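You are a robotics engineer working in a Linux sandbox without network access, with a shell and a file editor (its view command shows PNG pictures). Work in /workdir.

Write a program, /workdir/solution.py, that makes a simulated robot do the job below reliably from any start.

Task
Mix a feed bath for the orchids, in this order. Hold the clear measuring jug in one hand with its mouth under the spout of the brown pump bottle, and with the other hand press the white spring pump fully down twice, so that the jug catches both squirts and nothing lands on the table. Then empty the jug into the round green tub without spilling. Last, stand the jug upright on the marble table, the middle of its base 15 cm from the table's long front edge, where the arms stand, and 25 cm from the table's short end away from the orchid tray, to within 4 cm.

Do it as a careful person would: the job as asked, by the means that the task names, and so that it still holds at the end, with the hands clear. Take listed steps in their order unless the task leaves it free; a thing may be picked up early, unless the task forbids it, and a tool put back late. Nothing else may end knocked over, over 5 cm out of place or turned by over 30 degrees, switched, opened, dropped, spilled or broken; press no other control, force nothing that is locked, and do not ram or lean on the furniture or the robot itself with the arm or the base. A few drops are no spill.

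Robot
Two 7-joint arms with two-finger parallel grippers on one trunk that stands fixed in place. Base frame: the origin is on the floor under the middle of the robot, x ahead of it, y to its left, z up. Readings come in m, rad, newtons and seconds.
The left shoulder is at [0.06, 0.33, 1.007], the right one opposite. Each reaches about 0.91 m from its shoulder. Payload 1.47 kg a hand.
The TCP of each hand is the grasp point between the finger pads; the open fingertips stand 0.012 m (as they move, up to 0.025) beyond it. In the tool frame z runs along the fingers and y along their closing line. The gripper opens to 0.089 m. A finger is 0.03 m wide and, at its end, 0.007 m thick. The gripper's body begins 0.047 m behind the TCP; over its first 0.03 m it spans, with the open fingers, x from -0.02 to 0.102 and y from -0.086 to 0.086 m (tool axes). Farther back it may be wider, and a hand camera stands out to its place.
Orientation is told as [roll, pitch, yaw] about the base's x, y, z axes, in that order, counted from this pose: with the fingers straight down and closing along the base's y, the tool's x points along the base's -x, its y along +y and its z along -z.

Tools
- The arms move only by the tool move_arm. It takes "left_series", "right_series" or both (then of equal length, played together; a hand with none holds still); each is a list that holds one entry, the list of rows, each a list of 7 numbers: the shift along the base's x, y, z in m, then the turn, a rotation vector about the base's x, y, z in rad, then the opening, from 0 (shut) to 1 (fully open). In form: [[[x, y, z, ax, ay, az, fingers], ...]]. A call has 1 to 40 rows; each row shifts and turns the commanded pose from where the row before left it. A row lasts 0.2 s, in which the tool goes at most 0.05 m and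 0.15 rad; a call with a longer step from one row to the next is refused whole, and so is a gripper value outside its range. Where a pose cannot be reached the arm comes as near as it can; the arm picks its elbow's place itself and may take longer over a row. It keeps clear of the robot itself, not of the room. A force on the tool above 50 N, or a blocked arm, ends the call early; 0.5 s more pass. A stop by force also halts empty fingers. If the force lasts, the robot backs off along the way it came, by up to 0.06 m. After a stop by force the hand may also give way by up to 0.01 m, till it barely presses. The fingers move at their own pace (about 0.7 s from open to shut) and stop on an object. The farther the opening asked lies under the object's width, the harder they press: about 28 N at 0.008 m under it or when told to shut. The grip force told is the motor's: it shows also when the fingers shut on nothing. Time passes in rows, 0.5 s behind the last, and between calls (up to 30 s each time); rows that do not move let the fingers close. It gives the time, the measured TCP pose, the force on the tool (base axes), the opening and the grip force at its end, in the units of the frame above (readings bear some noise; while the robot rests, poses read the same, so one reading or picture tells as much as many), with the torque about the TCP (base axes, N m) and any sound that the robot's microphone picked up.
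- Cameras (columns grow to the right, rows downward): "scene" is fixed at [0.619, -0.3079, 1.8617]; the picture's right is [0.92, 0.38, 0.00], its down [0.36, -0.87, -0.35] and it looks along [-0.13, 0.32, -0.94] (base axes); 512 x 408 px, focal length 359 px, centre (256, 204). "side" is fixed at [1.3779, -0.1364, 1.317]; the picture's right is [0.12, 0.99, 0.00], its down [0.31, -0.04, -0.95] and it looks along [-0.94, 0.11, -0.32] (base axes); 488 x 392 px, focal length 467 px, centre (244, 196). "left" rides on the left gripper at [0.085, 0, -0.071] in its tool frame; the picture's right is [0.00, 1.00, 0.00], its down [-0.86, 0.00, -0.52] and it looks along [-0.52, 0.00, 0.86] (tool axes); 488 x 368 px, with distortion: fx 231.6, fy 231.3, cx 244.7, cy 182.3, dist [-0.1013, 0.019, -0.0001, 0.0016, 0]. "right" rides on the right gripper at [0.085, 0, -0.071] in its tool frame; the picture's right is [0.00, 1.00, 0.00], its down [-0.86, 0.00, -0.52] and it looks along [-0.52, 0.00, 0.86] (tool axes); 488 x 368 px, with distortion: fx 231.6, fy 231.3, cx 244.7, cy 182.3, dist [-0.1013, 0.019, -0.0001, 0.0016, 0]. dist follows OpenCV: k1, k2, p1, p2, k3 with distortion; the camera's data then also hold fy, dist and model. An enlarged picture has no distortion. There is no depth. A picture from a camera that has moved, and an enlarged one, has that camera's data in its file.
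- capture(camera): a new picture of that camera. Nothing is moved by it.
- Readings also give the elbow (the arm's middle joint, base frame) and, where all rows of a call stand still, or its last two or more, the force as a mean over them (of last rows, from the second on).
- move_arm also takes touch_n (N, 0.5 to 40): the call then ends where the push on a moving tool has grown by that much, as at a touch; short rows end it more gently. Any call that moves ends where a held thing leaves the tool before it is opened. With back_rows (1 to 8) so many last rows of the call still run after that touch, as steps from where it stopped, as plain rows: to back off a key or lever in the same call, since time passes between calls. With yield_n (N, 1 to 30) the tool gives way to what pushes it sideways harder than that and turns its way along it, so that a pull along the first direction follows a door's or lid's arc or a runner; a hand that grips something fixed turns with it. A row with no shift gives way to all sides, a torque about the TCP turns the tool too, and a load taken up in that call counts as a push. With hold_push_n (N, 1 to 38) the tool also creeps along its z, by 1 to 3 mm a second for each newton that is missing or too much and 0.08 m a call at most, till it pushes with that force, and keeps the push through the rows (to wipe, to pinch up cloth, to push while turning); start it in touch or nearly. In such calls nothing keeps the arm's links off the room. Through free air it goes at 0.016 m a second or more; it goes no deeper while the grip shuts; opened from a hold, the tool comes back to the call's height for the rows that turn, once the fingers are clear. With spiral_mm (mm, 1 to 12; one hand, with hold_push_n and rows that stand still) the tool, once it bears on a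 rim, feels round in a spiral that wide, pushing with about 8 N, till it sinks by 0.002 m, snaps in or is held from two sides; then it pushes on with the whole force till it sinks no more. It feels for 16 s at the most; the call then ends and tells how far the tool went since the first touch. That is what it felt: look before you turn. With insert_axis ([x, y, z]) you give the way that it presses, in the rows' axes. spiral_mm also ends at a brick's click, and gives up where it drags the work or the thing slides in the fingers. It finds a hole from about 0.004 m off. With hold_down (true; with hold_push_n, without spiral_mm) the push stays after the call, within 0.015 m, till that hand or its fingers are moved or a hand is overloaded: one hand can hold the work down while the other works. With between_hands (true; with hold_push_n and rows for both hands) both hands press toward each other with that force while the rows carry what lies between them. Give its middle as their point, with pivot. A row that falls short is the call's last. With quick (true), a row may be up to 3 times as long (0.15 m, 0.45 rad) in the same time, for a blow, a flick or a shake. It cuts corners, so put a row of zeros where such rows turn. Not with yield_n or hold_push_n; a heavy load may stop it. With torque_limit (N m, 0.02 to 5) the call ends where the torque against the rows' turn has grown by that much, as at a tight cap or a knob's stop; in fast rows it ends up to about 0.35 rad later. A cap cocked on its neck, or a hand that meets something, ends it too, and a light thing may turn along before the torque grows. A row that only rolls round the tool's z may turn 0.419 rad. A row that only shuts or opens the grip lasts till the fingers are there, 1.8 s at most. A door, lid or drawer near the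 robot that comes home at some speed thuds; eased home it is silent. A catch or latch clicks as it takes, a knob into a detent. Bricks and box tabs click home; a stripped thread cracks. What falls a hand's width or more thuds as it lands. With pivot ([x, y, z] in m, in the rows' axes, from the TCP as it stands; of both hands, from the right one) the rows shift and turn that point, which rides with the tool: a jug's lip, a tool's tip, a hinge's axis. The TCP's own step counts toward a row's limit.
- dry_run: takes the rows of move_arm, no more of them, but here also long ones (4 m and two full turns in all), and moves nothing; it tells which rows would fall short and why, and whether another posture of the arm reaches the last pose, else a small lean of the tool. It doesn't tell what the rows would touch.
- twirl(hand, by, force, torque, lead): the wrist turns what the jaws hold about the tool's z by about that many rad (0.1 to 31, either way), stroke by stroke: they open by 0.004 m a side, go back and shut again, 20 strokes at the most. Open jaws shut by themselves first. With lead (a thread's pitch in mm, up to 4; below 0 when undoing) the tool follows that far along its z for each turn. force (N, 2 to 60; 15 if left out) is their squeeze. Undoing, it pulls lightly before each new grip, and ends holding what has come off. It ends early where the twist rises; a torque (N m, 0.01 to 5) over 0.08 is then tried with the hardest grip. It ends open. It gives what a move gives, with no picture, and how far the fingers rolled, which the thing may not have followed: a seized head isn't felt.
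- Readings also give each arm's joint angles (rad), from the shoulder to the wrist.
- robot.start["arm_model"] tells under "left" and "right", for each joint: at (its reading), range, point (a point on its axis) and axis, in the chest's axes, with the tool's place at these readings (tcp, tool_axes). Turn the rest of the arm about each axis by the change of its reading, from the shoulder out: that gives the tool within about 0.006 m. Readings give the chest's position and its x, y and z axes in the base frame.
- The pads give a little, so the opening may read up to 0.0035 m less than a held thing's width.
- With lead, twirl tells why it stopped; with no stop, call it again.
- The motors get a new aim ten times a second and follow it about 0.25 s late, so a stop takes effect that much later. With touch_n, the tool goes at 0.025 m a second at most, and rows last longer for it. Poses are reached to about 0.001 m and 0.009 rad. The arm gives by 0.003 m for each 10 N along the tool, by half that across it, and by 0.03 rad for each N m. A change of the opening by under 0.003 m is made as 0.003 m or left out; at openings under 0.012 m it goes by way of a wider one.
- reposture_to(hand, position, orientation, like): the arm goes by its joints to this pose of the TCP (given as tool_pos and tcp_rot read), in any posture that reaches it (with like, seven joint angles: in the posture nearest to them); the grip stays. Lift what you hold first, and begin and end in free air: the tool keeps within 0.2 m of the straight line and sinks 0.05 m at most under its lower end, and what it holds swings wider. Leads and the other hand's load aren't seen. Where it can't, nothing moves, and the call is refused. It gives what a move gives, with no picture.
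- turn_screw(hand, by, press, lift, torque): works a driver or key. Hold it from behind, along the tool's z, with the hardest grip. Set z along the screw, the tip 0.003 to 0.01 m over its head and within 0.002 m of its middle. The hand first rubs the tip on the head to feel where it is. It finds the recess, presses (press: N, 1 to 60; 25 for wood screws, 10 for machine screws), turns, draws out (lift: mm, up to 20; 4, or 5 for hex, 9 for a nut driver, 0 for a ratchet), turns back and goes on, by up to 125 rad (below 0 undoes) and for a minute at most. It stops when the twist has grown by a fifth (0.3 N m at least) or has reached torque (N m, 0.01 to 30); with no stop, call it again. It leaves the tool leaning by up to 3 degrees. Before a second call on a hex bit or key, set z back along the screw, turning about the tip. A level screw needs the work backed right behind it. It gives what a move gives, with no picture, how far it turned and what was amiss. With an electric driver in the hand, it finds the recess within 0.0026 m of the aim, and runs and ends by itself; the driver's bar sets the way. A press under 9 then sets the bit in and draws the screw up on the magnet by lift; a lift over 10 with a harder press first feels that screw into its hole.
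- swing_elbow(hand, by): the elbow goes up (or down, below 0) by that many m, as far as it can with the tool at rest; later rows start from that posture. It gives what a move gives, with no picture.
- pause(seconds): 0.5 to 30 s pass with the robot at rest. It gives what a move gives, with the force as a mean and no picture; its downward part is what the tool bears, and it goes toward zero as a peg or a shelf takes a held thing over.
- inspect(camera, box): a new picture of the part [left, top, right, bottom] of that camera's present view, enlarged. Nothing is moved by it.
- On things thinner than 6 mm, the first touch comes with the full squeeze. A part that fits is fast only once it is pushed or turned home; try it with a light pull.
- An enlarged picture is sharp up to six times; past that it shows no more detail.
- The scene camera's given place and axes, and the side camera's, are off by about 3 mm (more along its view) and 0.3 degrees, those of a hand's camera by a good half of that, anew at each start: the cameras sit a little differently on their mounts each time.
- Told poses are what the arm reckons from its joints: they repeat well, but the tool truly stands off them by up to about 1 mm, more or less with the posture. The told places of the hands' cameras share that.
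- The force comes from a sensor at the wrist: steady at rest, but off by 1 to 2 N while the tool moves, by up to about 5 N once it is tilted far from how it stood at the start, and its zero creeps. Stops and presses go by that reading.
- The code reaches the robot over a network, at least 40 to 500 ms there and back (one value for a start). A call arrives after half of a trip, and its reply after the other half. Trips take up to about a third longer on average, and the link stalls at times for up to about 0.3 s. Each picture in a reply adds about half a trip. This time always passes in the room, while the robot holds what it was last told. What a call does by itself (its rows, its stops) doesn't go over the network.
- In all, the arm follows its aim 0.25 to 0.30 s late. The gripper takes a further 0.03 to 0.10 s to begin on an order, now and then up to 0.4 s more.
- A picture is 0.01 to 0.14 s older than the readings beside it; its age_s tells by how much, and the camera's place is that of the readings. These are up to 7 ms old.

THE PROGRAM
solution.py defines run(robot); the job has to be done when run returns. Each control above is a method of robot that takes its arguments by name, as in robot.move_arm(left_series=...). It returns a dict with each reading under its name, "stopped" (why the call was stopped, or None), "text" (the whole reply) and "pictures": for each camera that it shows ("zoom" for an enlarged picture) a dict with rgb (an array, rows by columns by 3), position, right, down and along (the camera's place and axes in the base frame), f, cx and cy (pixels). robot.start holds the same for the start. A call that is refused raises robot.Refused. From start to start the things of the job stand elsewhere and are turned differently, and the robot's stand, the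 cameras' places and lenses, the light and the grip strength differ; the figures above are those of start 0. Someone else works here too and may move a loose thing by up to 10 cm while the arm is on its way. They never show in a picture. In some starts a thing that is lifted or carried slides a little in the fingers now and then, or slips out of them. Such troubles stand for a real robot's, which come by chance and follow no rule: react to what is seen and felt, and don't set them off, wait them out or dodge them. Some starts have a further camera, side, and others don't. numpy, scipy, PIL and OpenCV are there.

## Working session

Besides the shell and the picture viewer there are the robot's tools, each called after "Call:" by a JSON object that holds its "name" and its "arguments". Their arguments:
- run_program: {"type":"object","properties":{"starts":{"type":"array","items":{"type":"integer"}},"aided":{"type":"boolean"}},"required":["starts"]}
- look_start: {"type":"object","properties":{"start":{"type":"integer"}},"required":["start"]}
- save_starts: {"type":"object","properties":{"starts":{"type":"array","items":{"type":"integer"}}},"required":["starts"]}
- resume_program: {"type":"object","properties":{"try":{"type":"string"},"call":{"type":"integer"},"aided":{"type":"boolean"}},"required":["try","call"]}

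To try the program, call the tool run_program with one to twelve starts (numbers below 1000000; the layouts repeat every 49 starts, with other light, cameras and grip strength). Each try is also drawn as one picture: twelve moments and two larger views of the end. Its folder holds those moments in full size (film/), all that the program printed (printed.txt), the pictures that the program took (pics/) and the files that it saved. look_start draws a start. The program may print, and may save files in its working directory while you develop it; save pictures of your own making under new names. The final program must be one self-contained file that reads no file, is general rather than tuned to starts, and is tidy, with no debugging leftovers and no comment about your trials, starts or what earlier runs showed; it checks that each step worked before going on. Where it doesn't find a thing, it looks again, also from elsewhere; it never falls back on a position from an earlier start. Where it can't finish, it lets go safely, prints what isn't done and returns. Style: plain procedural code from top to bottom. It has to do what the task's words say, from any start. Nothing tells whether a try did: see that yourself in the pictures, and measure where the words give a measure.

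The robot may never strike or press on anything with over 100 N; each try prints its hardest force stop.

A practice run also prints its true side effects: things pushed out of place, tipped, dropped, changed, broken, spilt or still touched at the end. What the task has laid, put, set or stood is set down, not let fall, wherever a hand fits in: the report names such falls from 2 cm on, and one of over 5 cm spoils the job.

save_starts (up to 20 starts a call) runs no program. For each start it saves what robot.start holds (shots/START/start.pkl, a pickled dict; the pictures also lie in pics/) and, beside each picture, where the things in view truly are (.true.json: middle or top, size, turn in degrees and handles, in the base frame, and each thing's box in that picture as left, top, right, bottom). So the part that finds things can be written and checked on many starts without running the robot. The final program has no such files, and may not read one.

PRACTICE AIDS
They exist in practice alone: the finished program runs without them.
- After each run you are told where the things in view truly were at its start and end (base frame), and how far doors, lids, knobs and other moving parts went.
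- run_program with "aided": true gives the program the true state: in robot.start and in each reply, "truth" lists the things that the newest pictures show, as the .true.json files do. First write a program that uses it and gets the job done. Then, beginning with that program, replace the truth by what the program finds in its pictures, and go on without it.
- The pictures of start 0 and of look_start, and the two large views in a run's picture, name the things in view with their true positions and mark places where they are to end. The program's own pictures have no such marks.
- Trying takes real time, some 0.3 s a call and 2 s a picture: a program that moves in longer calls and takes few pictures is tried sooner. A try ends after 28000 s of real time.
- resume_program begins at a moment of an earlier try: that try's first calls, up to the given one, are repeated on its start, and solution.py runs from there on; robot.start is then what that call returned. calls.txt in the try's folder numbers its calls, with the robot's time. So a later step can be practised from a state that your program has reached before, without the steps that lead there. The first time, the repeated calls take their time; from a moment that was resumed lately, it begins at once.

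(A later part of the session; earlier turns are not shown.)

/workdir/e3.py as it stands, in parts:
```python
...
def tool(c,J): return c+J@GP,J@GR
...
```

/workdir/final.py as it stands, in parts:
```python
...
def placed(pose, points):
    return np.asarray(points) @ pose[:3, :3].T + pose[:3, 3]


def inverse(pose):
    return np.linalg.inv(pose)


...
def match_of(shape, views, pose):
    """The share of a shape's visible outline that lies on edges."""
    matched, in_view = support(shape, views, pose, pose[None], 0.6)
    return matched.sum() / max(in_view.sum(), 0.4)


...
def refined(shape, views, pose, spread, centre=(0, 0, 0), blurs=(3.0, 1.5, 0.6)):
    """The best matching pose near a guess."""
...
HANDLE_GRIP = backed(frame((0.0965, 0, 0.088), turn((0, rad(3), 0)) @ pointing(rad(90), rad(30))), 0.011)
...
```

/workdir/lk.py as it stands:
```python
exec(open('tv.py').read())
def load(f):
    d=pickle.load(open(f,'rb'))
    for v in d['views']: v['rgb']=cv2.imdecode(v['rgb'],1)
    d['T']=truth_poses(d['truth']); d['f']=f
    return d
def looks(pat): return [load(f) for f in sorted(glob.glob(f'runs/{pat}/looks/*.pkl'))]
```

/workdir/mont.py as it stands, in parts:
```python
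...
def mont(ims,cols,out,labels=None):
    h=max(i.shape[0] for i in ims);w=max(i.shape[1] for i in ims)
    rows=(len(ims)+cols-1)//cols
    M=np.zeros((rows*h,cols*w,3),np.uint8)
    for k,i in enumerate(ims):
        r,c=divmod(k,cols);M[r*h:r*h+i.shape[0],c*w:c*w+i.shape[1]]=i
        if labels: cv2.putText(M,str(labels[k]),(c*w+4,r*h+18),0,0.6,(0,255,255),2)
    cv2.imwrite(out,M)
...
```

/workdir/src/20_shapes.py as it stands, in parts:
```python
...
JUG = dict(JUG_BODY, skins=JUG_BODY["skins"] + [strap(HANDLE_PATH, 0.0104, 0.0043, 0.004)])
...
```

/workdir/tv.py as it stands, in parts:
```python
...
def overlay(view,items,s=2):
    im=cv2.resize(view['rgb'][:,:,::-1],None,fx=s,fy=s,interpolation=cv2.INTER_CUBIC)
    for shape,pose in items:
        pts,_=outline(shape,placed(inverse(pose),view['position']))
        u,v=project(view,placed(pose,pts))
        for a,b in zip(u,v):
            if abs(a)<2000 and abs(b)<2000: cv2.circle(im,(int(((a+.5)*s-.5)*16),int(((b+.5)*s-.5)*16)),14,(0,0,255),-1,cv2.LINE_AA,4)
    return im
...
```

View /workdir/v/z.png

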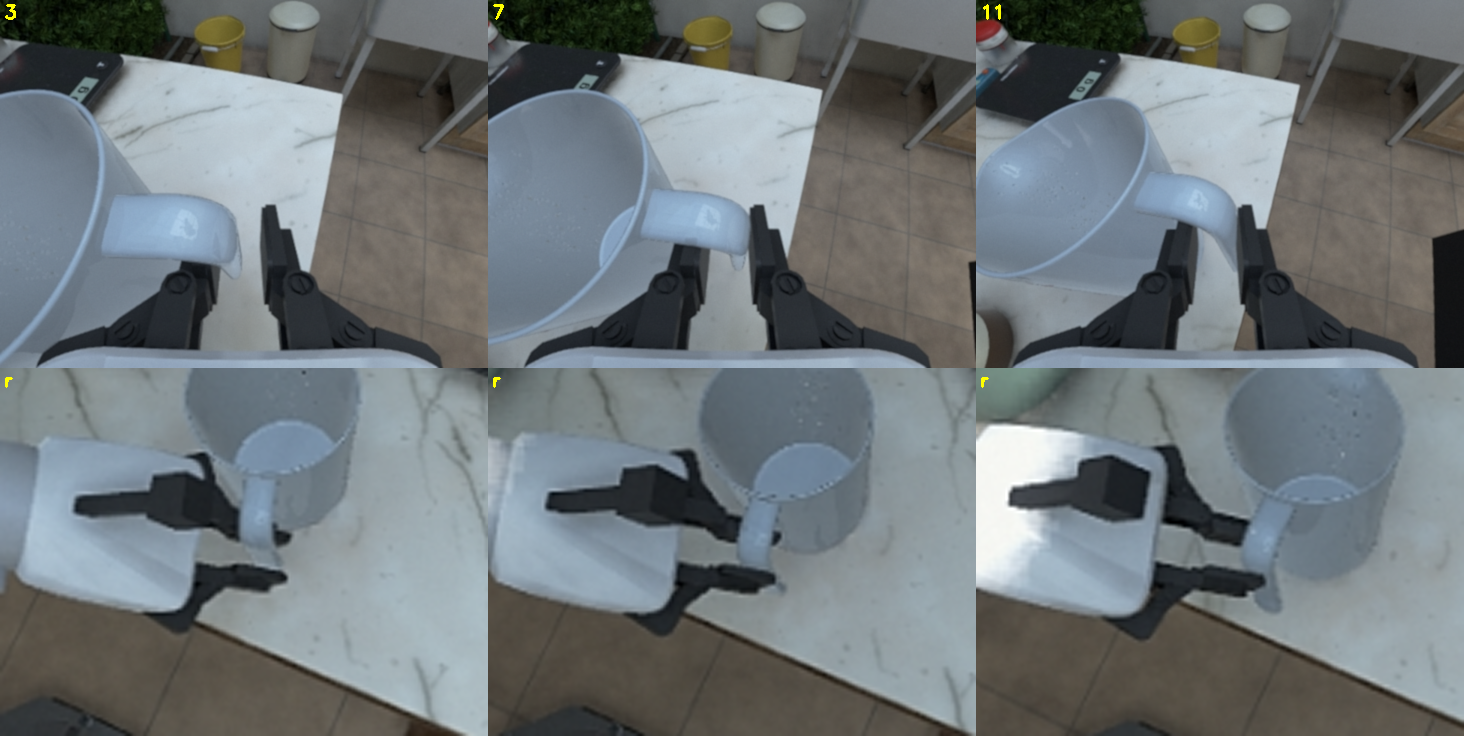

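```bash
cd /workdir && cat > c6.py <<'E'
exec(open('lk.py').read())
C=HANDLE_GRIP[:3,3]
for run in sorted(glob.glob('runs/01[34]_*')):
    L=[d for d in looks(run[5:]) if d['holder']=='left' and d['n']<150 and abs(d['tools']['left'][2,2])<0.7]
    if not L: continue
    print(run);ref=None
    for d in L:
        t=d['truth']['measuring jug'];tool=d['tools']['left'];J=tool@inverse(HANDLE_GRIP);v=d['views'][:1]
        h=placed(inverse(J),t['handles'][0])
        if ref is None:
            P=refined(JUG,v,J,(0.001,0.003,0.003,0.03,0.02,0.02),C,blurs=(5.0,2.5,1.2,0.6));ref=inverse(J)@P;h0=h
            print('   ref',(placed(ref,C)-C)*1e3,np.degrees(Rotation.from_matrix(ref[:3,:3]).as_rotvec()),'true',(h-(0.095,0,0.08))*1e3,round(match_of(JUG,v,P),2));continue
        o=f"{d['n']:4d} true {((h-h0)[1:]*1e3).round(1)} tilt {t['tilt']-np.degrees(np.arccos(J[2,2])):.0f} "
        for sp in ((0,0,0.004,0,0,0),(0,0,0.004,0.03,0,0),(0,0.002,0.004,0.03,0,0),(0,0,0.004,0.03,0,0.02)):
            P=refined(JUG,v,J@ref,sp,C,blurs=(5.0,2.5,1.2,0.6));D=inverse(J@ref)@P
            o+=f" | {((placed(D,C)-C)[1:]*1e3).round(1)} {np.degrees(Rotation.from_matrix(D[:3,:3]).as_rotvec()[[0,2]]).round(1)} {match_of(JUG,v,P):.2f}"
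        print(o)
E
python c6.py
```

```text
runs/013_start0
   ref [ 0.002  8.381 -3.54 ] [3.803 0.895 0.135] true [0.57  1.878 0.511] 0.72
  76 true [-0.1 -0. ] tilt 1  | [0.  0.1] [-0.  0.] 0.72 | [-0.  0.] [-0.1 -0. ] 0.72 | [ 0. -0.] [-0.1 -0. ] 0.72 | [-0. -0.] [-0.1 -0.1] 0.72
  80 true [ 0.9 -1.1] tilt 1  | [-0.   0.1] [0. 0.] 0.66 | [-0.  -0.1] [-0.3  0. ] 0.65 | [ 0.2 -0.2] [-0.2  0. ] 0.66 | [-0.  -0.1] [-0.3 -0. ] 0.65
  97 true [ 0.1 -0.8] tilt 1  | [0. 0.] [-0. -0.] 0.66 | [-0.  0.] [-0.3  0. ] 0.65 | [ 0.1 -0. ] [-0.2  0. ] 0.65 | [-0. -0.] [-0.2 -0.1] 0.66
 115 true [ 0.1 -0.3] tilt 1  | [-0.  -0.1] [-0.  0.] 0.66 | [ 0.  -0.1] [-0.1 -0. ] 0.66 | [-0.3  0. ] [-0.2  0. ] 0.66 | [-0. -0.] [-0.1  0.1] 0.66
 121 true [0.8 0.2] tilt -0  | [ 0.  -0.3] [-0.  0.] 0.64 | [ 0.  -0.3] [0.1 0. ] 0.64 | [-1.3  0.2] [-0.7  0. ] 0.68 | [ 0.  -0.3] [-0.8  0.7] 0.65
 126 true [0.3 0.4] tilt -1  | [-0.  -0.4] [ 0. -0.] 0.54 | [-0.   0.5] [1.2 0. ] 0.59 | [-2.6  2.4] [-2.2  0. ] 0.65 | [-0.  1.] [0.5 0.5] 0.61
runs/013_start13
   ref [-0.47   3.871 -5.468] [ 1.712  0.615 -0.784] true [ 0.647  3.708 -1.351] 0.74
  77 true [-0.   0.2] tilt 1  | [0.  0.2] [ 0. -0.] 0.74 | [0.  0.2] [0. 0.] 0.74 | [0.  0.2] [ 0. -0.] 0.74 | [0.  0.2] [ 0. -0.] 0.74
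  81 true [ 0.7 -2.2] tilt 0  | [0.  0.7] [-0.  0.] 0.62 | [ 0.  -1.5] [-1.1 -0. ] 0.61 | [ 1.  -2.1] [-0.6  0. ] 0.62 | [-0.  -1.5] [ 0.3 -3.1] 0.69
  98 true [ 0.6 -2.1] tilt 1  | [0.  0.5] [-0.  0.] 0.62 | [-0.  -0.8] [-0.6 -0. ] 0.61 | [ 0.9 -0.1] [0.1 0. ] 0.64 | [ 0.  -1.9] [ 0.4 -3.1] 0.71
 116 true [ 0.5 -2.3] tilt 1  | [-0.   0.5] [0. 0.] 0.62 | [-0.  -2.2] [-2.2  0. ] 0.61 | [0.9 0. ] [-0.1 -0. ] 0.64 | [ 0.  -1.9] [ 0.4 -3.2] 0.69
 122 true [ 0.7 -2.8] tilt 1  | [0.  1.9] [-0.  0.] 0.69 | [0.  1.8] [-0.  0.] 0.69 | [0.6 1. ] [ 0.3 -0. ] 0.69 | [0.  0.6] [-0.1 -0.7] 0.70
 127 true [ -1.3 -10.3] tilt -1  | [ 0. -8.] [-0.  0.] 0.23 | [ 0.1 -4.5] [-5.3 -0. ] 0.46 | [ 2.1 -6.8] [-5.6  0. ] 0.57 | [-0.1 -7.4] [-7.1 -3.7] 0.70
 135 true [ -0.8 -10.8] tilt -5  | [0.  1.8] [-0. -0.] 0.32 | [ 0.3 -4.9] [-5.8  0. ] 0.55 | [ 2.  -7.3] [-6.1 -0. ] 0.63 | [ 0.1 -6.5] [-6.6 -1.6] 0.71
 139 true [-1.3 -9.6] tilt -5  | [ 0.  -1.2] [0. 0.] 0.28 | [ 0.3 -4.4] [-7.4  0. ] 0.49 | [ 2.  -5.9] [-5.8  0. ] 0.62 | [ 0.  -6.2] [-6.9 -2.3] 0.71
runs/013_start34
   ref [ 1.454  5.45  -2.599] [ 3.128  0.739 -0.008] true [ 0.165  1.947 -0.199] 0.71
  76 true [0.1 0. ] tilt 0  | [ 0.  -0.2] [0. 0.] 0.70 | [ 0.  -0.2] [-0.3  0. ] 0.70 | [-0.1 -0.2] [-0.3 -0. ] 0.70 | [-0.  -0.2] [-0.3  0.1] 0.70
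  80 true [0.4 0.5] tilt 1  | [-0.  -0.1] [-0. -0.] 0.68 | [-0.  -0.1] [-0.5  0. ] 0.68 | [-0.1 -0. ] [-0.4 -0. ] 0.68 | [-0.  -0.1] [-0.4  0.1] 0.68
  97 true [0.4 0.5] tilt 1  | [-0.  -0.2] [ 0. -0.] 0.67 | [-0.  -0.3] [-0.5  0. ] 0.67 | [-0.2 -0.1] [-0.4  0. ] 0.68 | [-0.  -0.1] [-0.4  0.2] 0.68
 115 true [0.4 0.5] tilt 1  | [ 0.  -0.2] [ 0. -0.] 0.69 | [-0.  -0.4] [-0.5  0. ] 0.69 | [-0.  -0.4] [-0.5 -0. ] 0.69 | [-0.  -0.2] [-0.4  0.2] 0.69
 121 true [ 0.7 -0.2] tilt 1  | [-0.   0.1] [-0.  0.] 0.67 | [-0.  0.] [0. 0.] 0.67 | [-0.3 -0.9] [-0.9 -0. ] 0.67 | [-0.  -0.2] [-0.1  0.2] 0.67
 126 true [0.4 0.4] tilt -1  | [0.  0.5] [-0.  0.] 0.59 | [0.  1.1] [-0.7  0. ] 0.60 | [-2.5  2.7] [-2.3  0. ] 0.65 | [0.  1.3] [-0.7  0.1] 0.61
 134 true [0.9 0.2] tilt 1  | [ 0. -1.] [ 0. -0.] 0.69 | [-0.  -1.2] [-0.3 -0. ] 0.68 | [ 0.4 -1.4] [-0.2 -0. ] 0.68 | [-0.  -1.4] [-0.3 -0.4] 0.69
 138 true [-0.2  0.7] tilt 1  | [0.  0.4] [-0. -0.] 0.70 | [-0.   0.3] [-0.5  0. ] 0.69 | [ 0.4 -0.3] [-0.6 -0. ] 0.70 | [-0.  -0.1] [-0.7 -0.4] 0.69
runs/013_start4
   ref [-1.538  9.661 -2.143] [ 4.074 -1.114  0.931] true [ 2.446  4.617 -0.594] 0.7
  36 true [-0.1  0. ] tilt -0  | [-0.  -0.1] [0. 0.] 0.70 | [ 0.  -0.1] [-0.1  0. ] 0.70 | [-0.2 -0.1] [-0.2 -0. ] 0.70 | [ 0. -0.] [-0.2  0.1] 0.70
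  40 true [ 1.1 -0.3] tilt 1  | [0.  0.2] [-0.  0.] 0.67 | [-0.  -0.2] [-1.2  0. ] 0.64 | [ 0.9 -0. ] [0.7 0. ] 0.67 | [-0.  -0.5] [-0.5 -0.4] 0.66
  57 true [ 1.1 -0.3] tilt 1  | [0.  0.2] [-0. -0.] 0.67 | [-0.   0.1] [-0.2  0. ] 0.66 | [ 0.9 -0.2] [0.7 0. ] 0.67 | [-0.  -0.4] [-0.4 -0.6] 0.67
  75 true [ 1.1 -0.2] tilt 1  | [-0.   0.1] [-0. -0.] 0.67 | [ 0.  -0.3] [-1.2 -0. ] 0.66 | [ 1.  -0.1] [0.8 0. ] 0.68 | [-0.  -0.4] [-0.6 -0.4] 0.67
  81 true [-0.2  0.4] tilt -0  | [-0.  -0.4] [-0.  0.] 0.67 | [ 0.  -0.9] [-0.6 -0. ] 0.67 | [0.5 0.5] [1.4 0. ] 0.67 | [0. 0.] [ 1.2 -0.7] 0.67
  86 true [ 0.7 -0.3] tilt -0  | [0.  1.6] [-0. -0.] 0.65 | [-0.   1.3] [-0.7  0. ] 0.66 | [0.1 1.2] [-0.6 -0. ] 0.66 | [-0.   1.1] [-0.3 -0.5] 0.68
  94 true [0.3 0.8] tilt 0  | [0.  1.5] [ 0. -0.] 0.68 | [-0.   1.6] [ 0.1 -0. ] 0.68 | [0.8 0.7] [0.2 0. ] 0.68 | [0.  0.3] [-0.  -1.3] 0.69
  98 true [1.  0.5] tilt 0  | [-0.  -0.1] [0. 0.] 0.65 | [-0.  -0.2] [-0.2 -0. ] 0.64 | [ 1.3 -0.2] [0.3 0. ] 0.66 | [-0.  -0.2] [ 0.3 -0.7] 0.67
runs/014_start1
   ref [ 1.378  5.924 -3.095] [2.637 0.733 0.291] true [1.413 2.613 0.656] 0.74
  68 true [0.1 0.7] tilt 1  | [-0.   0.6] [-0.  0.] 0.62 | [0.  0.6] [-0.1  0. ] 0.62 | [-0.1  0.6] [-0.  0.] 0.62 | [-0.   0.8] [-0.   0.5] 0.63
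  85 true [ 0.2 -0.6] tilt 1  | [0.  0.3] [-0. -0.] 0.64 | [0.  0.3] [0. 0.] 0.64 | [-0.3  0.6] [-0.1  0. ] 0.64 | [-0.   0.7] [0.1 0.3] 0.65
 104 true [ 0.2 -0.6] tilt 1  | [0.  0.3] [0. 0.] 0.64 | [0.  0.4] [0.2 0. ] 0.64 | [-0.3  0.7] [0.2 0. ] 0.65 | [-0.   0.6] [0.2 0.2] 0.64
 111 true [-1.8 -2.6] tilt -0  | [-0. -4.] [-0. -0.] 0.58 | [ 0.  -3.2] [1. 0.] 0.63 | [-1.1 -2.8] [ 0.5 -0. ] 0.67 | [ 0.  -3.2] [0.8 0.3] 0.64
 117 true [-4.2 -8.9] tilt -1  | [  0.  -10.8] [-0.  0.] 0.54 | [  0.  -10.7] [1.2 0. ] 0.58 | [  0.3 -10.8] [ 1.4 -0. ] 0.57 | [ -0.  -11.3] [ 1.2 -0.7] 0.58
 125 true [-4.  -8.5] tilt 3  | [  0.  -11.2] [ 0. -0.] 0.57 | [  0.  -11.3] [0.4 0. ] 0.59 | [-3.4 -7.3] [-3.9  0. ] 0.60 | [  0.  -11.4] [ 0.5 -0.1] 0.59
 129 true [-3.7 -8.6] tilt 2  | [  0.  -10.4] [-0.  0.] 0.55 | [-0.  -9.4] [0.4 0. ] 0.57 | [-0.7 -7.7] [0.5 0. ] 0.59 | [-0.  -9.4] [ 0.3 -0. ] 0.57
runs/014_start10
   ref [-1.127  5.176 -4.421] [ 4.751 -1.672 -0.252] true [ 1.013  3.873 -0.806] 0.7
  68 true [-1.4  0.9] tilt -0  | [0.  0.5] [0. 0.] 0.67 | [-0.   0.7] [-0.3  0. ] 0.67 | [-0.   0.7] [-0.3 -0. ] 0.67 | [-0.   0.6] [-0.6  0.2] 0.67
  85 true [-1.1  0.8] tilt -0  | [0.  0.4] [0. 0.] 0.68 | [-0.   0.5] [ 0. -0.] 0.68 | [0.2 0.3] [0.1 0. ] 0.68 | [-0.   0.4] [ 0.1 -0.1] 0.68
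 104 true [-1.3  0.9] tilt -0  | [0.  0.4] [-0.  0.] 0.69 | [-0.   0.5] [-0.1  0. ] 0.69 | [-0.2  0.6] [-0.2 -0. ] 0.69 | [-0.   0.7] [-0.2  0.2] 0.69
 111 true [-0.4  1. ] tilt -0  | [0.  0.5] [-0.  0.] 0.69 | [-0.   0.5] [ 0.1 -0. ] 0.70 | [-0.8  0.8] [-0.2  0. ] 0.72 | [-0.   0.5] [ 0.1 -0. ] 0.70
 117 true [-0.7  1.3] tilt -1  | [-0.   0.8] [-0.  0.] 0.61 | [-0.   1.1] [-1. -0.] 0.59 | [-0.7  1.7] [-0.8 -0. ] 0.64 | [-0.   1.3] [-0.4 -0.5] 0.62
 125 true [-0.2  1.1] tilt 1  | [-0.  -0.3] [-0.  0.] 0.72 | [-0.  -0.3] [0.1 0. ] 0.72 | [-0.2 -0.2] [0.1 0. ] 0.72 | [-0.  -0.3] [ 0.  -0.1] 0.72
 130 true [-0.5  0.8] tilt -1  | [0. 0.] [-0. -0.] 0.66 | [-0.   0.3] [-0.2  0. ] 0.66 | [-0.   0.3] [-0.2 -0. ] 0.66 | [-0.   0.3] [-0.4  0.1] 0.67
runs/014_start14
   ref [ 0.313  3.906 -6.729] [ 2.331  0.021 -1.235] true [ 1.811  2.226 -0.588] 0.77
  68 true [-0.3  0.3] tilt 1  | [ 0.  -0.5] [-0. -0.] 0.68 | [ 0.  -0.5] [-0.1  0. ] 0.68 | [-1.3  0.3] [-0. -0.] 0.70 | [ 0.  -0.4] [0.  0.3] 0.68
  85 true [-0.3 -0.7] tilt -0  | [-0.  -0.7] [0. 0.] 0.69 | [ 0.  -0.6] [-0.2  0. ] 0.68 | [-1.1  0.1] [-0.1 -0. ] 0.71 | [ 0.  -0.6] [-0.1  0.2] 0.69
 104 true [-0.2 -0.5] tilt -0  | [-0.  -0.2] [-0.  0.] 0.70 | [ 0.  -0.2] [-0.1 -0. ] 0.70 | [-0.2 -0.2] [-0.3 -0. ] 0.70 | [ 0.  -0.2] [-0.1  0.2] 0.70
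 112 true [-1.2  0.1] tilt -0  | [ 0.  -0.5] [0. 0.] 0.67 | [-0.  -0.2] [-0. -0.] 0.67 | [-1.4  0.1] [-0. -0.] 0.72 | [0.  0.1] [-0.3  0.5] 0.68
 118 true [-1.1 -0.7] tilt -1  | [-0.   0.7] [-0.  0.] 0.54 | [-0.   1.1] [0.8 0. ] 0.57 | [-2.3  2.2] [-0.4 -0. ] 0.69 | [0.  1.4] [-0.3  1.2] 0.61
 126 true [-0.7  0.2] tilt 1  | [ 0.  -0.7] [-0.  0.] 0.65 | [-0.   0.1] [1. 0.] 0.66 | [-1.3 -0.2] [0. 0.] 0.71 | [0.  0.3] [0.4 0.8] 0.68
 131 true [-0.1  0.2] tilt -0  | [0.  0.6] [-0.  0.] 0.68 | [0.  0.7] [ 0.1 -0. ] 0.68 | [-0.7  1.2] [-0.4  0. ] 0.70 | [0.  1.7] [0.6 1. ] 0.71
runs/014_start15
   ref [0.892 5.147 1.605] [ 2.044 -1.907 -0.048] true [1.671 4.978 0.343] 0.67
  68 true [-0.7 -0.9] tilt -0  | [ 0.  -0.1] [0. 0.] 0.67 | [-0.  0.] [0.3 0. ] 0.67 | [ 1.2 -2.5] [2.5 0. ] 0.67 | [-0.  0.] [0.3 0.2] 0.67
  85 true [-0.6 -0.9] tilt -0  | [-0. -0.] [-0.  0.] 0.66 | [-0.  -0.1] [0.3 0. ] 0.67 | [ 1.5 -2.4] [2.3 0. ] 0.67 | [-0.  -0.1] [0.3 0. ] 0.67
 104 true [-0.3 -1. ] tilt -0  | [ 0.  -0.1] [-0.  0.] 0.68 | [-0.  -0.1] [ 0.1 -0. ] 0.69 | [ 1.9 -2.7] [ 2.5 -0. ] 0.69 | [-0.  -0.1] [ 0.2 -0.1] 0.69
 111 true [-1.  -2.8] tilt 1  | [-0.  -3.4] [-0. -0.] 0.66 | [-0.  -3.6] [1.8 0. ] 0.70 | [ 1.5 -4.8] [ 3. -0.] 0.72 | [-0.  -3.6] [1.1 0.6] 0.70
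 117 true [-1.1 -3.7] tilt -0  | [-0.  -3.5] [-0.  0.] 0.62 | [-0.  -3.1] [0.9 0. ] 0.65 | [ 0.9 -3.3] [1.7 0. ] 0.66 | [-0.  -3.8] [ 1.4 -0.9] 0.66
 125 true [-1.4 -2. ] tilt 2  | [-0.  -1.9] [-0. -0.] 0.66 | [ 0.  -2.1] [-0.9  0. ] 0.68 | [ 1.6 -4.4] [ 1.4 -0. ] 0.69 | [ 0.  -2.1] [-0.9 -0. ] 0.68
 129 true [-1.3 -1.9] tilt 2  | [-0.  -1.2] [-0. -0.] 0.65 | [ 0.  -1.3] [-0.4  0. ] 0.66 | [ 1.8 -2.8] [ 1.7 -0. ] 0.66 | [ 0.  -1.4] [-0.3 -0.3] 0.66
runs/014_start17
   ref [ 1.238  5.989 -1.471] [ 4.471 -2.144  0.132] true [ 1.152  4.159 -0.927] 0.63
  68 true [-0.2  0.3] tilt 1  | [ 0.  -0.2] [-0. -0.] 0.62 | [-0.  -0.1] [-0.  0.] 0.62 | [ 0.3 -0.2] [ 0.1 -0. ] 0.63 | [ 0.  -0.1] [ 0.7 -0.8] 0.62
  85 true [-0.2  0.3] tilt 1  | [ 0. -0.] [-0. -0.] 0.61 | [-0.  0.] [-0.3  0. ] 0.61 | [ 0.6 -0.1] [-0.  0.] 0.62 | [ 0.  -0.1] [ 0.1 -0.4] 0.62
 104 true [-0.3  0.3] tilt 1  | [0. 0.] [0. 0.] 0.61 | [-0.   0.1] [-0.3  0. ] 0.61 | [ 0.7 -0.2] [0.2 0. ] 0.63 | [-0.   0.3] [ 0.3 -0.6] 0.63
 111 true [-0.9  0.2] tilt -0  | [ 0.  -0.2] [-0.  0.] 0.65 | [ 0.  -0.2] [ 0.1 -0. ] 0.65 | [-0.3  0.4] [-0.4 -0. ] 0.65 | [ 0.  -0.3] [ 0.4 -0.4] 0.65
 117 true [-0.2 -0.1] tilt -1  | [-0.   0.3] [0. 0.] 0.56 | [0.  0.7] [ 0.7 -0. ] 0.58 | [-0.1  0.7] [0.6 0. ] 0.58 | [0.  0.1] [ 0.7 -0.6] 0.59
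 125 true [-0.9  0.2] tilt 1  | [-0.   0.5] [-0.  0.] 0.65 | [0.  0.6] [ 0.4 -0. ] 0.66 | [0.4 0.8] [ 0.8 -0. ] 0.67 | [0.  0.3] [ 0.6 -0.6] 0.67
 130 true [-0.4  0.5] tilt 1  | [-0.  1.] [-0. -0.] 0.63 | [0.  0.9] [0.1 0. ] 0.63 | [0.7 0.9] [0.6 0. ] 0.65 | [0.  0.8] [ 0.4 -0.6] 0.64
runs/014_start2
   ref [-2.005  8.084 -6.128] [2.897 0.867 0.56 ] true [ 1.492  4.922 -0.102] 0.7
  68 true [0.5 0.2] tilt -0  | [ 0.  -0.4] [-0. -0.] 0.66 | [-0.  -0.5] [-0.2  0. ] 0.67 | [ 0.6 -0.6] [-0.2  0. ] 0.67 | [-0.  -0.7] [-0.1 -0.3] 0.67
  85 true [0.4 0.2] tilt -0  | [-0.  -0.2] [-0.  0.] 0.66 | [-0.  -0.4] [-0.2  0. ] 0.67 | [ 0.4 -0.3] [-0.2 -0. ] 0.67 | [-0.  -0.5] [-0.1 -0.2] 0.66
 104 true [-0.1  0.2] tilt -0  | [ 0.  -0.4] [0. 0.] 0.67 | [-0.  -0.6] [-0.2 -0. ] 0.67 | [ 0.6 -0.7] [-0.2 -0. ] 0.67 | [-0.  -0.1] [-0.7 -0.1] 0.67
 111 true [ 0.2 -0.7] tilt -0  | [-0.  -0.8] [0. 0.] 0.68 | [-0.  -1.1] [-0.6  0. ] 0.68 | [-1.1  0.2] [-0.1  0. ] 0.71 | [-0.  -0.6] [-0.5  1. ] 0.70
 117 true [0.6 0.1] tilt 0  | [0.  1.4] [-0. -0.] 0.65 | [0.  1.3] [-0.3 -0. ] 0.66 | [-0.8  1.5] [-0.7 -0. ] 0.68 | [-0.   1.6] [-0.3  0.6] 0.67
 125 true [ 0.3 -0.3] tilt -0  | [ 0.  -0.6] [-0.  0.] 0.69 | [-0.  -0.6] [0.2 0. ] 0.70 | [-0.9  0.4] [-0.3  0. ] 0.71 | [-0.  -0.3] [-0.5  0.7] 0.71
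 129 true [ 0.2 -0.1] tilt -1  | [ 0.  -0.3] [-0.  0.] 0.68 | [ 0.  -0.3] [0.1 0. ] 0.68 | [ 0.  -0.2] [ 0.2 -0. ] 0.68 | [-0.  -0.3] [ 0.1 -0.1] 0.68
runs/014_start24
   ref [-0.562  7.038 -5.247] [3.603 0.413 0.486] true [ 1.233  3.427 -1.549] 0.66
  68 true [0.3 0.4] tilt -0  | [0.  1.1] [0. 0.] 0.62 | [-0.   0.9] [-0.5  0. ] 0.62 | [0.5 0.8] [-0.2  0. ] 0.63 | [-0.   0.9] [-0.2 -0.3] 0.63
  85 true [ 0.3 -0. ] tilt -0  | [0.  0.8] [ 0. -0.] 0.63 | [-0.   0.6] [-0.4  0. ] 0.62 | [0.6 0.3] [-0.2 -0. ] 0.63 | [-0.   0.5] [-0.3 -0.2] 0.63
 104 true [1.1 0.1] tilt -0  | [-0.  1.] [-0. -0.] 0.64 | [0.  0.9] [-0.4  0. ] 0.64 | [0.3 0.8] [-0.2  0. ] 0.64 | [-0.   0.8] [-0.3 -0.2] 0.64
 112 true [-3.4 -8.9] tilt 2  | [ -0.  -14.2] [-0.  0.] 0.46 | [ -0.  -11.5] [ 2.4 -0. ] 0.55 | [-5.7 -7. ] [-3.4  0. ] 0.61 | [  0.1 -15.2] [ 2.3 -0.5] 0.54
 118 true [-7.3 -7.6] tilt -0  | [  0.  -14.9] [-0.  0.] 0.39 | [  0.  -15.2] [2.1 0. ] 0.42 | [  1.  -15.6] [ 1.1 -0. ] 0.43 | [  0.  -16.1] [ 2.1 -0.6] 0.43
 126 true [-7.2 -8.5] tilt 10  | [-0.  -6.2] [-0.  0.] 0.31 | [  0.1 -12. ] [-7.8 -0. ] 0.49 | [  1.5 -14.5] [-5.7  0. ] 0.50 | [ -0.1 -14.5] [-8.1 -1.7] 0.52
runs/014_start27
   ref [ 0.291  9.375 -7.561] [ 4.701  0.072 -0.668] true [ 1.176  2.938 -1.332] 0.68
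  36 true [ 0.3 -0.1] tilt -0  | [ 0.  -0.1] [-0. -0.] 0.66 | [-0.  -0.3] [-0.1  0. ] 0.65 | [ 0.5 -0.5] [-0.5  0. ] 0.66 | [ 0.  -0.3] [-0.1 -0. ] 0.66
  53 true [ 0.4 -0. ] tilt -0  | [0.  0.1] [-0. -0.] 0.66 | [-0.  -0.3] [-0. -0.] 0.65 | [ 0.9 -0.5] [-0.7  0. ] 0.65 | [-0.  -0.6] [-0.4 -0.4] 0.65
  72 true [ 0.3 -0. ] tilt -0  | [0.  0.1] [0. 0.] 0.66 | [-0. -0.] [0. 0.] 0.65 | [-0.2 -0.1] [-0.  0.] 0.65 | [ 0.  -0.1] [-0.1  0.1] 0.65
  79 true [0.3 0.5] tilt -0  | [0.  0.6] [-0. -0.] 0.71 | [-0.   0.6] [-0.1  0. ] 0.71 | [0.1 0.5] [-0.1  0. ] 0.71 | [0.  0.6] [-0.1  0. ] 0.71
  85 true [-0.1  0.9] tilt -1  | [-0.   0.6] [-0. -0.] 0.64 | [0.  1.3] [-0.9  0. ] 0.65 | [-0.2  1.3] [-1.  0.] 0.65 | [0.  1.3] [-0.9  0. ] 0.65
  93 true [0.6 0.7] tilt 1  | [-0.  -0.1] [0. 0.] 0.70 | [ 0.  -0.3] [-0.4  0. ] 0.70 | [ 0.4 -0.3] [-0.2  0. ] 0.71 | [ 0.  -0.1] [-0.2 -0.2] 0.71
  97 true [0.1 0.7] tilt 1  | [-0.   0.5] [0. 0.] 0.65 | [-0.   0.6] [-0.4  0. ] 0.66 | [0.7 0.1] [-0.1 -0. ] 0.67 | [-0.  -0.1] [-0.2 -0.4] 0.66
runs/014_start5
   ref [-1.993  9.97  -7.959] [4.315 0.403 0.336] true [ 2.409  4.28  -1.337] 0.62
  68 true [-2.  -4.3] tilt -0  | [ 0.  -4.9] [-0.  0.] 0.59 | [ 0.  -4.9] [-0.  0.] 0.60 | [ 0.  -4.9] [-0.  0.] 0.60 | [ 0.  -4.9] [-0.1  0.1] 0.60
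  85 true [-1.9 -4.4] tilt -0  | [-0.  -4.9] [0. 0.] 0.58 | [ 0. -5.] [-0.3  0. ] 0.59 | [ 0.1 -4.9] [-0.1  0. ] 0.59 | [ 0.  -4.9] [-0.1 -0.1] 0.59
 104 true [-1.8 -4.4] tilt -0  | [-0.  -4.8] [-0. -0.] 0.60 | [ 0. -5.] [-0.3 -0. ] 0.61 | [ 0.1 -4.9] [-0.2  0. ] 0.60 | [ 0. -5.] [-0.3 -0. ] 0.61
 111 true [-4.6 -8.4] tilt 2  | [ 0.  -8.5] [-0.  0.] 0.53 | [-0.  -6.8] [ 1.5 -0. ] 0.57 | [-4.5 -7.7] [-3.9  0. ] 0.59 | [-0.  -7.8] [ 1.1 -0.4] 0.58
 117 true [-4.5 -8.7] tilt 0  | [ 0.  -9.7] [-0.  0.] 0.47 | [  0.  -10.9] [-1.1  0. ] 0.48 | [-3.2 -7.2] [-2.3 -0. ] 0.53 | [  0.  -10.9] [-0.9 -0.3] 0.49
 125 true [-8.1 -5.2] tilt 4  | [  0.  -11.5] [0. 0.] 0.45 | [  0.  -12.8] [ 2.7 -0. ] 0.51 | [-6.1 -4.6] [-5.6 -0. ] 0.53 | [  0.1 -12.8] [ 2.7 -0. ] 0.51
 130 true [-9.4 -6.7] tilt 6  | [  0.  -12.7] [0. 0.] 0.40 | [  0. -12.] [-3.1  0. ] 0.42 | [  1.4 -13.9] [-1.7 -0. ] 0.42 | [ -0.  -13.7] [-1.2 -1. ] 0.43
runs/014_start6
   ref [-0.557  8.947 -3.526] [ 4.018 -2.056  0.345] true [ 1.623  3.706 -0.617] 0.63
  68 true [ 0.  -0.5] tilt 1  | [0.  0.8] [-0.  0.] 0.59 | [-0.   0.4] [-0.4  0. ] 0.59 | [ 0.7 -0. ] [0.3 0. ] 0.60 | [0. 0.] [ 0.2 -0.6] 0.60
  85 true [ 0.1 -0.4] tilt 1  | [0.  0.5] [-0. -0.] 0.58 | [-0.   0.3] [-0.5  0. ] 0.59 | [ 1.2 -0.2] [0.8 0. ] 0.61 | [ 0.  -0.4] [ 0.  -1.2] 0.59
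 104 true [ 0.  -0.4] tilt 1  | [-0.   0.4] [-0.  0.] 0.59 | [-0.   0.2] [-0.5  0. ] 0.59 | [ 0.9 -0.4] [ 0.4 -0. ] 0.62 | [0. 0.] [ 0.3 -0.9] 0.62
 111 true [-0.3  0.2] tilt -0  | [0.  0.8] [-0.  0.] 0.64 | [-0.   0.5] [-0.2  0. ] 0.63 | [0.2 0.7] [0.1 0. ] 0.64 | [-0.   0.8] [ 0.2 -0.3] 0.65
 117 true [-0.1 -0.4] tilt -0  | [0.  0.8] [0. 0.] 0.54 | [0. 1.] [ 0.6 -0. ] 0.55 | [0.2 0.9] [0.6 0. ] 0.56 | [0.  0.7] [ 0.7 -0.4] 0.57
 125 true [ 0.5 -0.1] tilt 0  | [-0.   1.7] [-0.  0.] 0.62 | [-0.   1.8] [0.3 0. ] 0.62 | [0.3 0. ] [ 0.6 -0. ] 0.63 | [-0.   1.6] [ 0.6 -0.7] 0.65
 130 true [ 0.1 -0.1] tilt -0  | [-0.   1.1] [-0.  0.] 0.58 | [-0.  1.] [-0.3  0. ] 0.59 | [1.3 0. ] [0.6 0. ] 0.61 | [0.  0.5] [ 0.3 -0.9] 0.61
runs/014_start7
   ref [ 0.373  5.17  -2.248] [ 3.798 -1.606  0.307] true [ 0.611  3.973 -0.263] 0.66
  68 true [-2.8 -2.1] tilt 0  | [ 0.  -2.5] [0. 0.] 0.55 | [ 0. -2.] [0.8 0. ] 0.59 | [-1.  -1.4] [-0.  0.] 0.60 | [ 0.  -2.1] [ 1.4 -0.7] 0.60
  85 true [-2.7 -2.1] tilt 0  | [ 0.  -2.3] [-0. -0.] 0.59 | [ 0.  -2.2] [0.7 0. ] 0.62 | [-0.2 -2. ] [ 0.6 -0. ] 0.62 | [ 0.  -2.2] [ 1.1 -0.5] 0.64
 104 true [-2.7 -2.1] tilt 0  | [ 0.  -2.5] [0. 0.] 0.58 | [ 0.  -1.8] [1.1 0. ] 0.62 | [-0.9 -1.5] [ 0.2 -0. ] 0.64 | [ 0.  -2.1] [ 1.2 -0.4] 0.63
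 111 true [-1.9 -2. ] tilt -0  | [-0.  -2.2] [-0.  0.] 0.55 | [-0.  -0.9] [ 1.7 -0. ] 0.61 | [-1.5 -1.2] [ 0.1 -0. ] 0.63 | [-0. -1.] [ 1.7 -0. ] 0.61
 117 true [-2.  -2.1] tilt -1  | [-0.  -0.2] [-0.  0.] 0.54 | [-0.  -0.3] [-0.1  0. ] 0.54 | [-0.1 -0.3] [-0.2  0. ] 0.54 | [-0.  -0.5] [-0.  -0.3] 0.54
 125 true [-5.7 -0.7] tilt -0  | [0.  0.3] [-0. -0.] 0.49 | [0.  0.7] [ 0.6 -0. ] 0.51 | [0.4 0.7] [0.7 0. ] 0.52 | [0.  0.3] [ 0.6 -0.4] 0.51
 129 true [-5.7 -1.9] tilt 1  | [ 0.  -1.8] [-0.  0.] 0.45 | [-0.  -1.8] [0.5 0. ] 0.46 | [-1.7 -2.2] [ 2.4 -0. ] 0.52 | [ 0.  -2.1] [ 0.4 -0.2] 0.46
runs/014_start8
   ref [-3.796  7.955 -5.795] [2.367 1.208 0.395] true [0.388 3.892 0.384] 0.66
  36 true [ 0.5 -0.5] tilt 0  | [0.  0.1] [0. 0.] 0.67 | [-0.   0.2] [-0.1 -0. ] 0.66 | [-0.2  0.2] [-0. -0.] 0.67 | [0.  0.1] [-0.   0.1] 0.67
  53 true [ 0.6 -0.4] tilt 0  | [-0.  0.] [-0. -0.] 0.66 | [-0. -0.] [0. 0.] 0.66 | [ 0. -0.] [ 0.1 -0. ] 0.66 | [ 0. -0.] [ 0.1 -0.1] 0.66
  72 true [ 0.6 -0.3] tilt 0  | [-0.  0.] [-0. -0.] 0.66 | [-0.   0.1] [ 0. -0.] 0.66 | [-0.4  0. ] [-0. -0.] 0.67 | [ 0.  -0.1] [0.  0.1] 0.66
  79 true [-1.4 -2.9] tilt -0  | [-0.  -3.6] [ 0. -0.] 0.55 | [ 0.  -3.3] [1.4 0. ] 0.62 | [-1.1 -2.6] [0.8 0. ] 0.66 | [ 0.  -3.3] [1.4 0.1] 0.62
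  85 true [-3.3 -8.9] tilt 0  | [ 0.  -8.9] [-0. -0.] 0.51 | [ 0.  -6.2] [-3.8  0. ] 0.51 | [ 0.5 -6.4] [-4.1  0. ] 0.51 | [ -0.  -10.4] [ 0.7 -1.2] 0.55
  93 true [-4.2 -4.6] tilt 2  | [ 0.  -6.5] [0. 0.] 0.54 | [-0.  -6.2] [ 0.2 -0. ] 0.55 | [-5.8 -0.2] [-2.7 -0. ] 0.60 | [ 0.  -7.2] [ 1.4 -0.4] 0.54
  97 true [-4.8 -5.7] tilt 2  | [ 0.  -6.4] [-0. -0.] 0.51 | [-0.  -6.2] [-0.  0.] 0.51 | [-1.4 -4. ] [-0.6  0. ] 0.60 | [-0.  -5.4] [0.9 0.1] 0.52
```

```bash
cd /workdir && sed -n '/empty_jug/,$p' runs/014_start24/log.txt | head -26 | cut -c1-300; echo; grep -v "withdraw\| repo \| move " runs/014_start14/log.txt | head -32 | cut -c1-200
```

```text
[97 t=147.2] empty_jug
[98 t=148.8]   move r [0.6002, -0.1156, 1.0996] q [ 0.34 -0.02  0.03  1.86  0.06  0.81 -0.13] F [0.1, 0.4, 0.6] T [-0.02, 0.04, 0.0] w 0.0888 0.0
[99 t=151.2]   repo r [0.3599, -0.2999, 1.2703] q [-0.56 -0.69 -0.12  2.17  1.07  1.79 -1.57] F [0.4, 0.8, 0.9] T [-0.03, 0.06, 0.03] w 0.0888 0.2
[104 t=152.3]   hold jug (0.518,-0.106,-142,z14,tilt0) err(-1,1,0) true z13 tilt0.0 m [0.61, 0.51] slide [-0.8 -3.4 -0.2] [-0.4 -0.   1.8] 
[104 t=152.3]   again tub (0.496,0.396,0,z-0,tilt0) err(-0,-3,0) true z0 tilt0.0 m [0.0, 0.73, 0.87, 0.85] 
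[105 t=152.3]   dry every row is in reach
[105 t=152.3] carry [ 0.612  0.251 -0.896  0.02 ]
[106 t=159.6]   move l [0.51, 0.0971, 0.8918] q [ 0.51  0.28 -0.21  2.7  -0.38 -0.92  0.07] F [0.5, -0.1, -3.2] T [-0.26, 0.34, 0.03] w 0.01 24.7
[107 t=165.3]   move l [0.6652, 0.1691, 0.8937] q [ 0.78  1.   -0.22  1.22  2.07 -1.02 -1.19] F [0.3, -0.2, -4.4] T [-0.27, -0.14, 0.03] w 0.01 24.7
[112 t=166.4]   hold jug (0.612,0.265,-53,z7,tilt4) err(-1,14,-1) true z8 tilt2.0 m [0.64, 0.18] slide [ 5.2 -2.4 20.1] [ 1.1  3.3 -1.8] UPDATED
[112 t=166.4]   again tub (0.493,0.402,0,z-0,tilt0) err(-3,3,0) true z0 tilt0.0 m [0.06, 0.33, 0.83, 0.27] 
[112 t=166.4] tilt -0.8964765654647726 0 40 0.06
[113 t=172.2]   move l [0.6129, 0.2328, 1.0418] q [ 1.09  0.23 -0.54  2.14  1.51 -0.71 -0.1 ] F [0.3, -0.3, -4.8] T [-0.09, -0.08, 0.03] w 0.0097 25.0
[118 t=173.3]   hold jug (0.616,0.241,-55,z106,tilt41) err(37,-36,-6) true z66 tilt43.0 m [0.49, 0.19] slide [ 8.  -3.5 21.7] [-2.6  2.6 -2.8] 
[118 t=173.3]   find tub (0.496,0.396,-0,z0,tilt0) err(-0,-3,-0) true z0 tilt0.0 m=0.31 [0.08, 0.16, 0.37, 0.41]
[118 t=173.3]   again tub (0.496,0.396,-0,z0,tilt0) err(-0,-3,-0) true z0 tilt0.0 m [0.08, 0.16, 0.37, 0.41] 
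[118 t=173.3] tilt -0.8964765654647726 40 105.0 0.025
[119 t=182.5]   move l [0.5551, 0.3024, 1.0834] q [ 1.02 -0.15 -0.62  2.69  0.7  -0.98  0.9 ] F [0.4, -0.5, -3.1] T [0.02, 0.12, 0.07] w 0.0097 24.9
[120 t=189.9]   move l [0.4899, 0.385, 1.0803] q [ 0.93  0.02 -1.05  2.94  0.02 -1.49  1.83] F [0.5, -0.4, -1.7] T [0.07, 0.15, 0.07] w 0.0097 24.5
[121 t=193.5]   pause [0.46, -0.4, -1.66] [0.23, 0.68, 0.78]
[121 t=193.5] tilt -0.8964765654647726 105.0 0 0.07
[122 t=202.2]   move l [0.6669, 0.1627, 0.9135] q [ 0.76  0.98 -0.19  1.14  2.11 -1.06 -1.21] F [0.3, -0.2, -1.8] T [-0.06, 0.01, 0.03] w 0.0097 24.9
[123 t=203.7]   repo r [0.3798, -0.5001, 1.2403] q [-0.47 -0.61 -0.28  2.01  0.5   1.4  -1.13] F [0.5, 0.2, 1.1] T [-0.03, 0.12, -0.01] w 0.0888 0.0
[126 t=204.8]   hold jug (0.607,0.237,-54,z18,tilt10) err(-4,-2,-2) true z9 tilt14.0 m [0.52, 0.09] slide [ 4.3 -6.5 16. ] [-9.4  1.2 -3.6] UPDATED
[126 t=204.8] carry [ 0.531 -0.31  -2.856  0.018]
[126 t=204.8] SETBACK in carry there is no free way for the jug

[0 t=0] survey
[7 t=10.6]   table [ 0.428 -0.608  0.     0.   ] m=0.90
[7 t=10.6]   find jug (0.528,0.091,-151,z0,tilt0) err(-2,1,1) true z0 tilt0.0 m=0.66 [0.72, 0.6]
[7 t=10.6]   find tub (0.544,0.338,0,z0,tilt0) err(-2,-1,0) true z0 tilt0.0 m=0.78 [0.93, 0.47]
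[7 t=10.6]   find bottle (0.679,-0.152,179,z-0,tilt0) err(-1,-2,-1) true z0 tilt-0.0 m=0.64 [0.63, 0.64]
[7 t=10.6] handle_cost 1.022431885630567
[7 t=10.6] plan_turn left -105 lean 4 [ 0.538 -0.048 -2.24   0.018]
[7 t=10.6] take left 0.036
[12 t=20.4]   again jug (0.528,0.089,-153,z0,tilt0) err(-2,-1,-1) true z0 tilt0.0 m [0.7, 0.5] 
[16 t=24.0]   again jug (0.529,0.089,-152,z0,tilt0) err(-1,-1,-0) true z0 tilt0.0 m [0.73, 0.52] 
[20 t=26.9]   again jug (0.529,0.088,-153,z0,tilt0) err(-1,-2,-1) true z0 tilt0.0 m [0.75, 0.49] 
[21 t=28.5]   force left [-0.31, 0.3, -0.18]
[27 t=37.8]   force left [-0.37, 0.5, -4.43]
[27 t=37.8] carry [ 0.538 -0.048 -2.24   0.018]
[28 t=41.1] stand_jug
[32 t=48.9] survey
[39 t=57.0]   table [ 0.428 -0.608  0.     0.   ] m=0.97
[39 t=57.0]   find jug (0.537,-0.046,-130,z0,tilt0) err(-0,0,0) true z0 tilt0.0 m=0.64 [0.66, 0.63]
[39 t=57.0]   find tub (0.544,0.338,-0,z0,tilt0) err(-2,-1,-0) true z0 tilt0.0 m=0.88 [0.95, 0.76]
[39 t=57.0]   find bottle (0.679,-0.152,178,z0,tilt0) err(-1,-2,-2) true z0 tilt-0.0 m=0.60 [0.55, 0.65]
[39 t=57.0] handle_cost 0.0028189800278798126
[39 t=57.0] take left 0.027
[44 t=65.6]   again jug (0.536,-0.045,-128,z0,tilt0) err(-2,2,2) true z0 tilt0.0 m [0.66, 0.55] 
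[48 t=70.5]   again jug (0.536,-0.045,-130,z0,tilt0) err(-1,1,0) true z0 tilt0.0 m [0.79, 0.56] 
[52 t=73.2]   again jug (0.536,-0.045,-129,z0,tilt0) err(-2,2,1) true z0 tilt0.0 m [0.81, 0.55] 
[53 t=74.8]   force left [-0.06, -0.59, 0.98]
[59 t=83.9]   force left [-0.32, -0.45, -2.84]
[59 t=83.9] hold_under_spout
[64 t=88.1]   again bottle (0.679,-0.150,179,z0,tilt0) err(-1,0,-1) true z0 tilt-0.0 m [0.69, 0.83] 
[64 t=88.1]   hold jug (0.534,-0.043,-129,z18,tilt2) err(-3,6,1) true z17 tilt1.0 m [0.65, 0.61] slide [-0.8  0.7  1.8] [-1.3  1.   0.1] 
[64 t=88.1] carry [ 0.565 -0.152 -2.507  0.014]
[68 t=92.1]   again bottle (0.680,-0.149,-180,z-0,tilt0) err(0,1,0) true z0 tilt-0.0 m [0.14, 0.81] 
```

```bash
cd /workdir && cat > c7.py <<'E'
exec(open('lk.py').read())
C=HANDLE_GRIP[:3,3];ims=[]
for run in ['014_start27','014_start14']:
    d=[d for d in looks(run) if d['holder']=='left' and d['n']<150 and abs(d['tools']['left'][2,2])<0.7][0]
    t=d['truth']['measuring jug'];tool=d['tools']['left'];J=tool@inverse(HANDLE_GRIP);v=d['views'][:1]
    P=refined(JUG,v,J,(0.001,0.003,0.003,0.03,0.02,0.02),C,blurs=(5.0,2.5,1.2,0.6))
    ims.append(overlay(v[0],[(JUG,P)],3)[180:1104,:860])
mont(ims,2,'v/z.png',['a','b'])
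E
python c7.py
```

```text
(no output)
```

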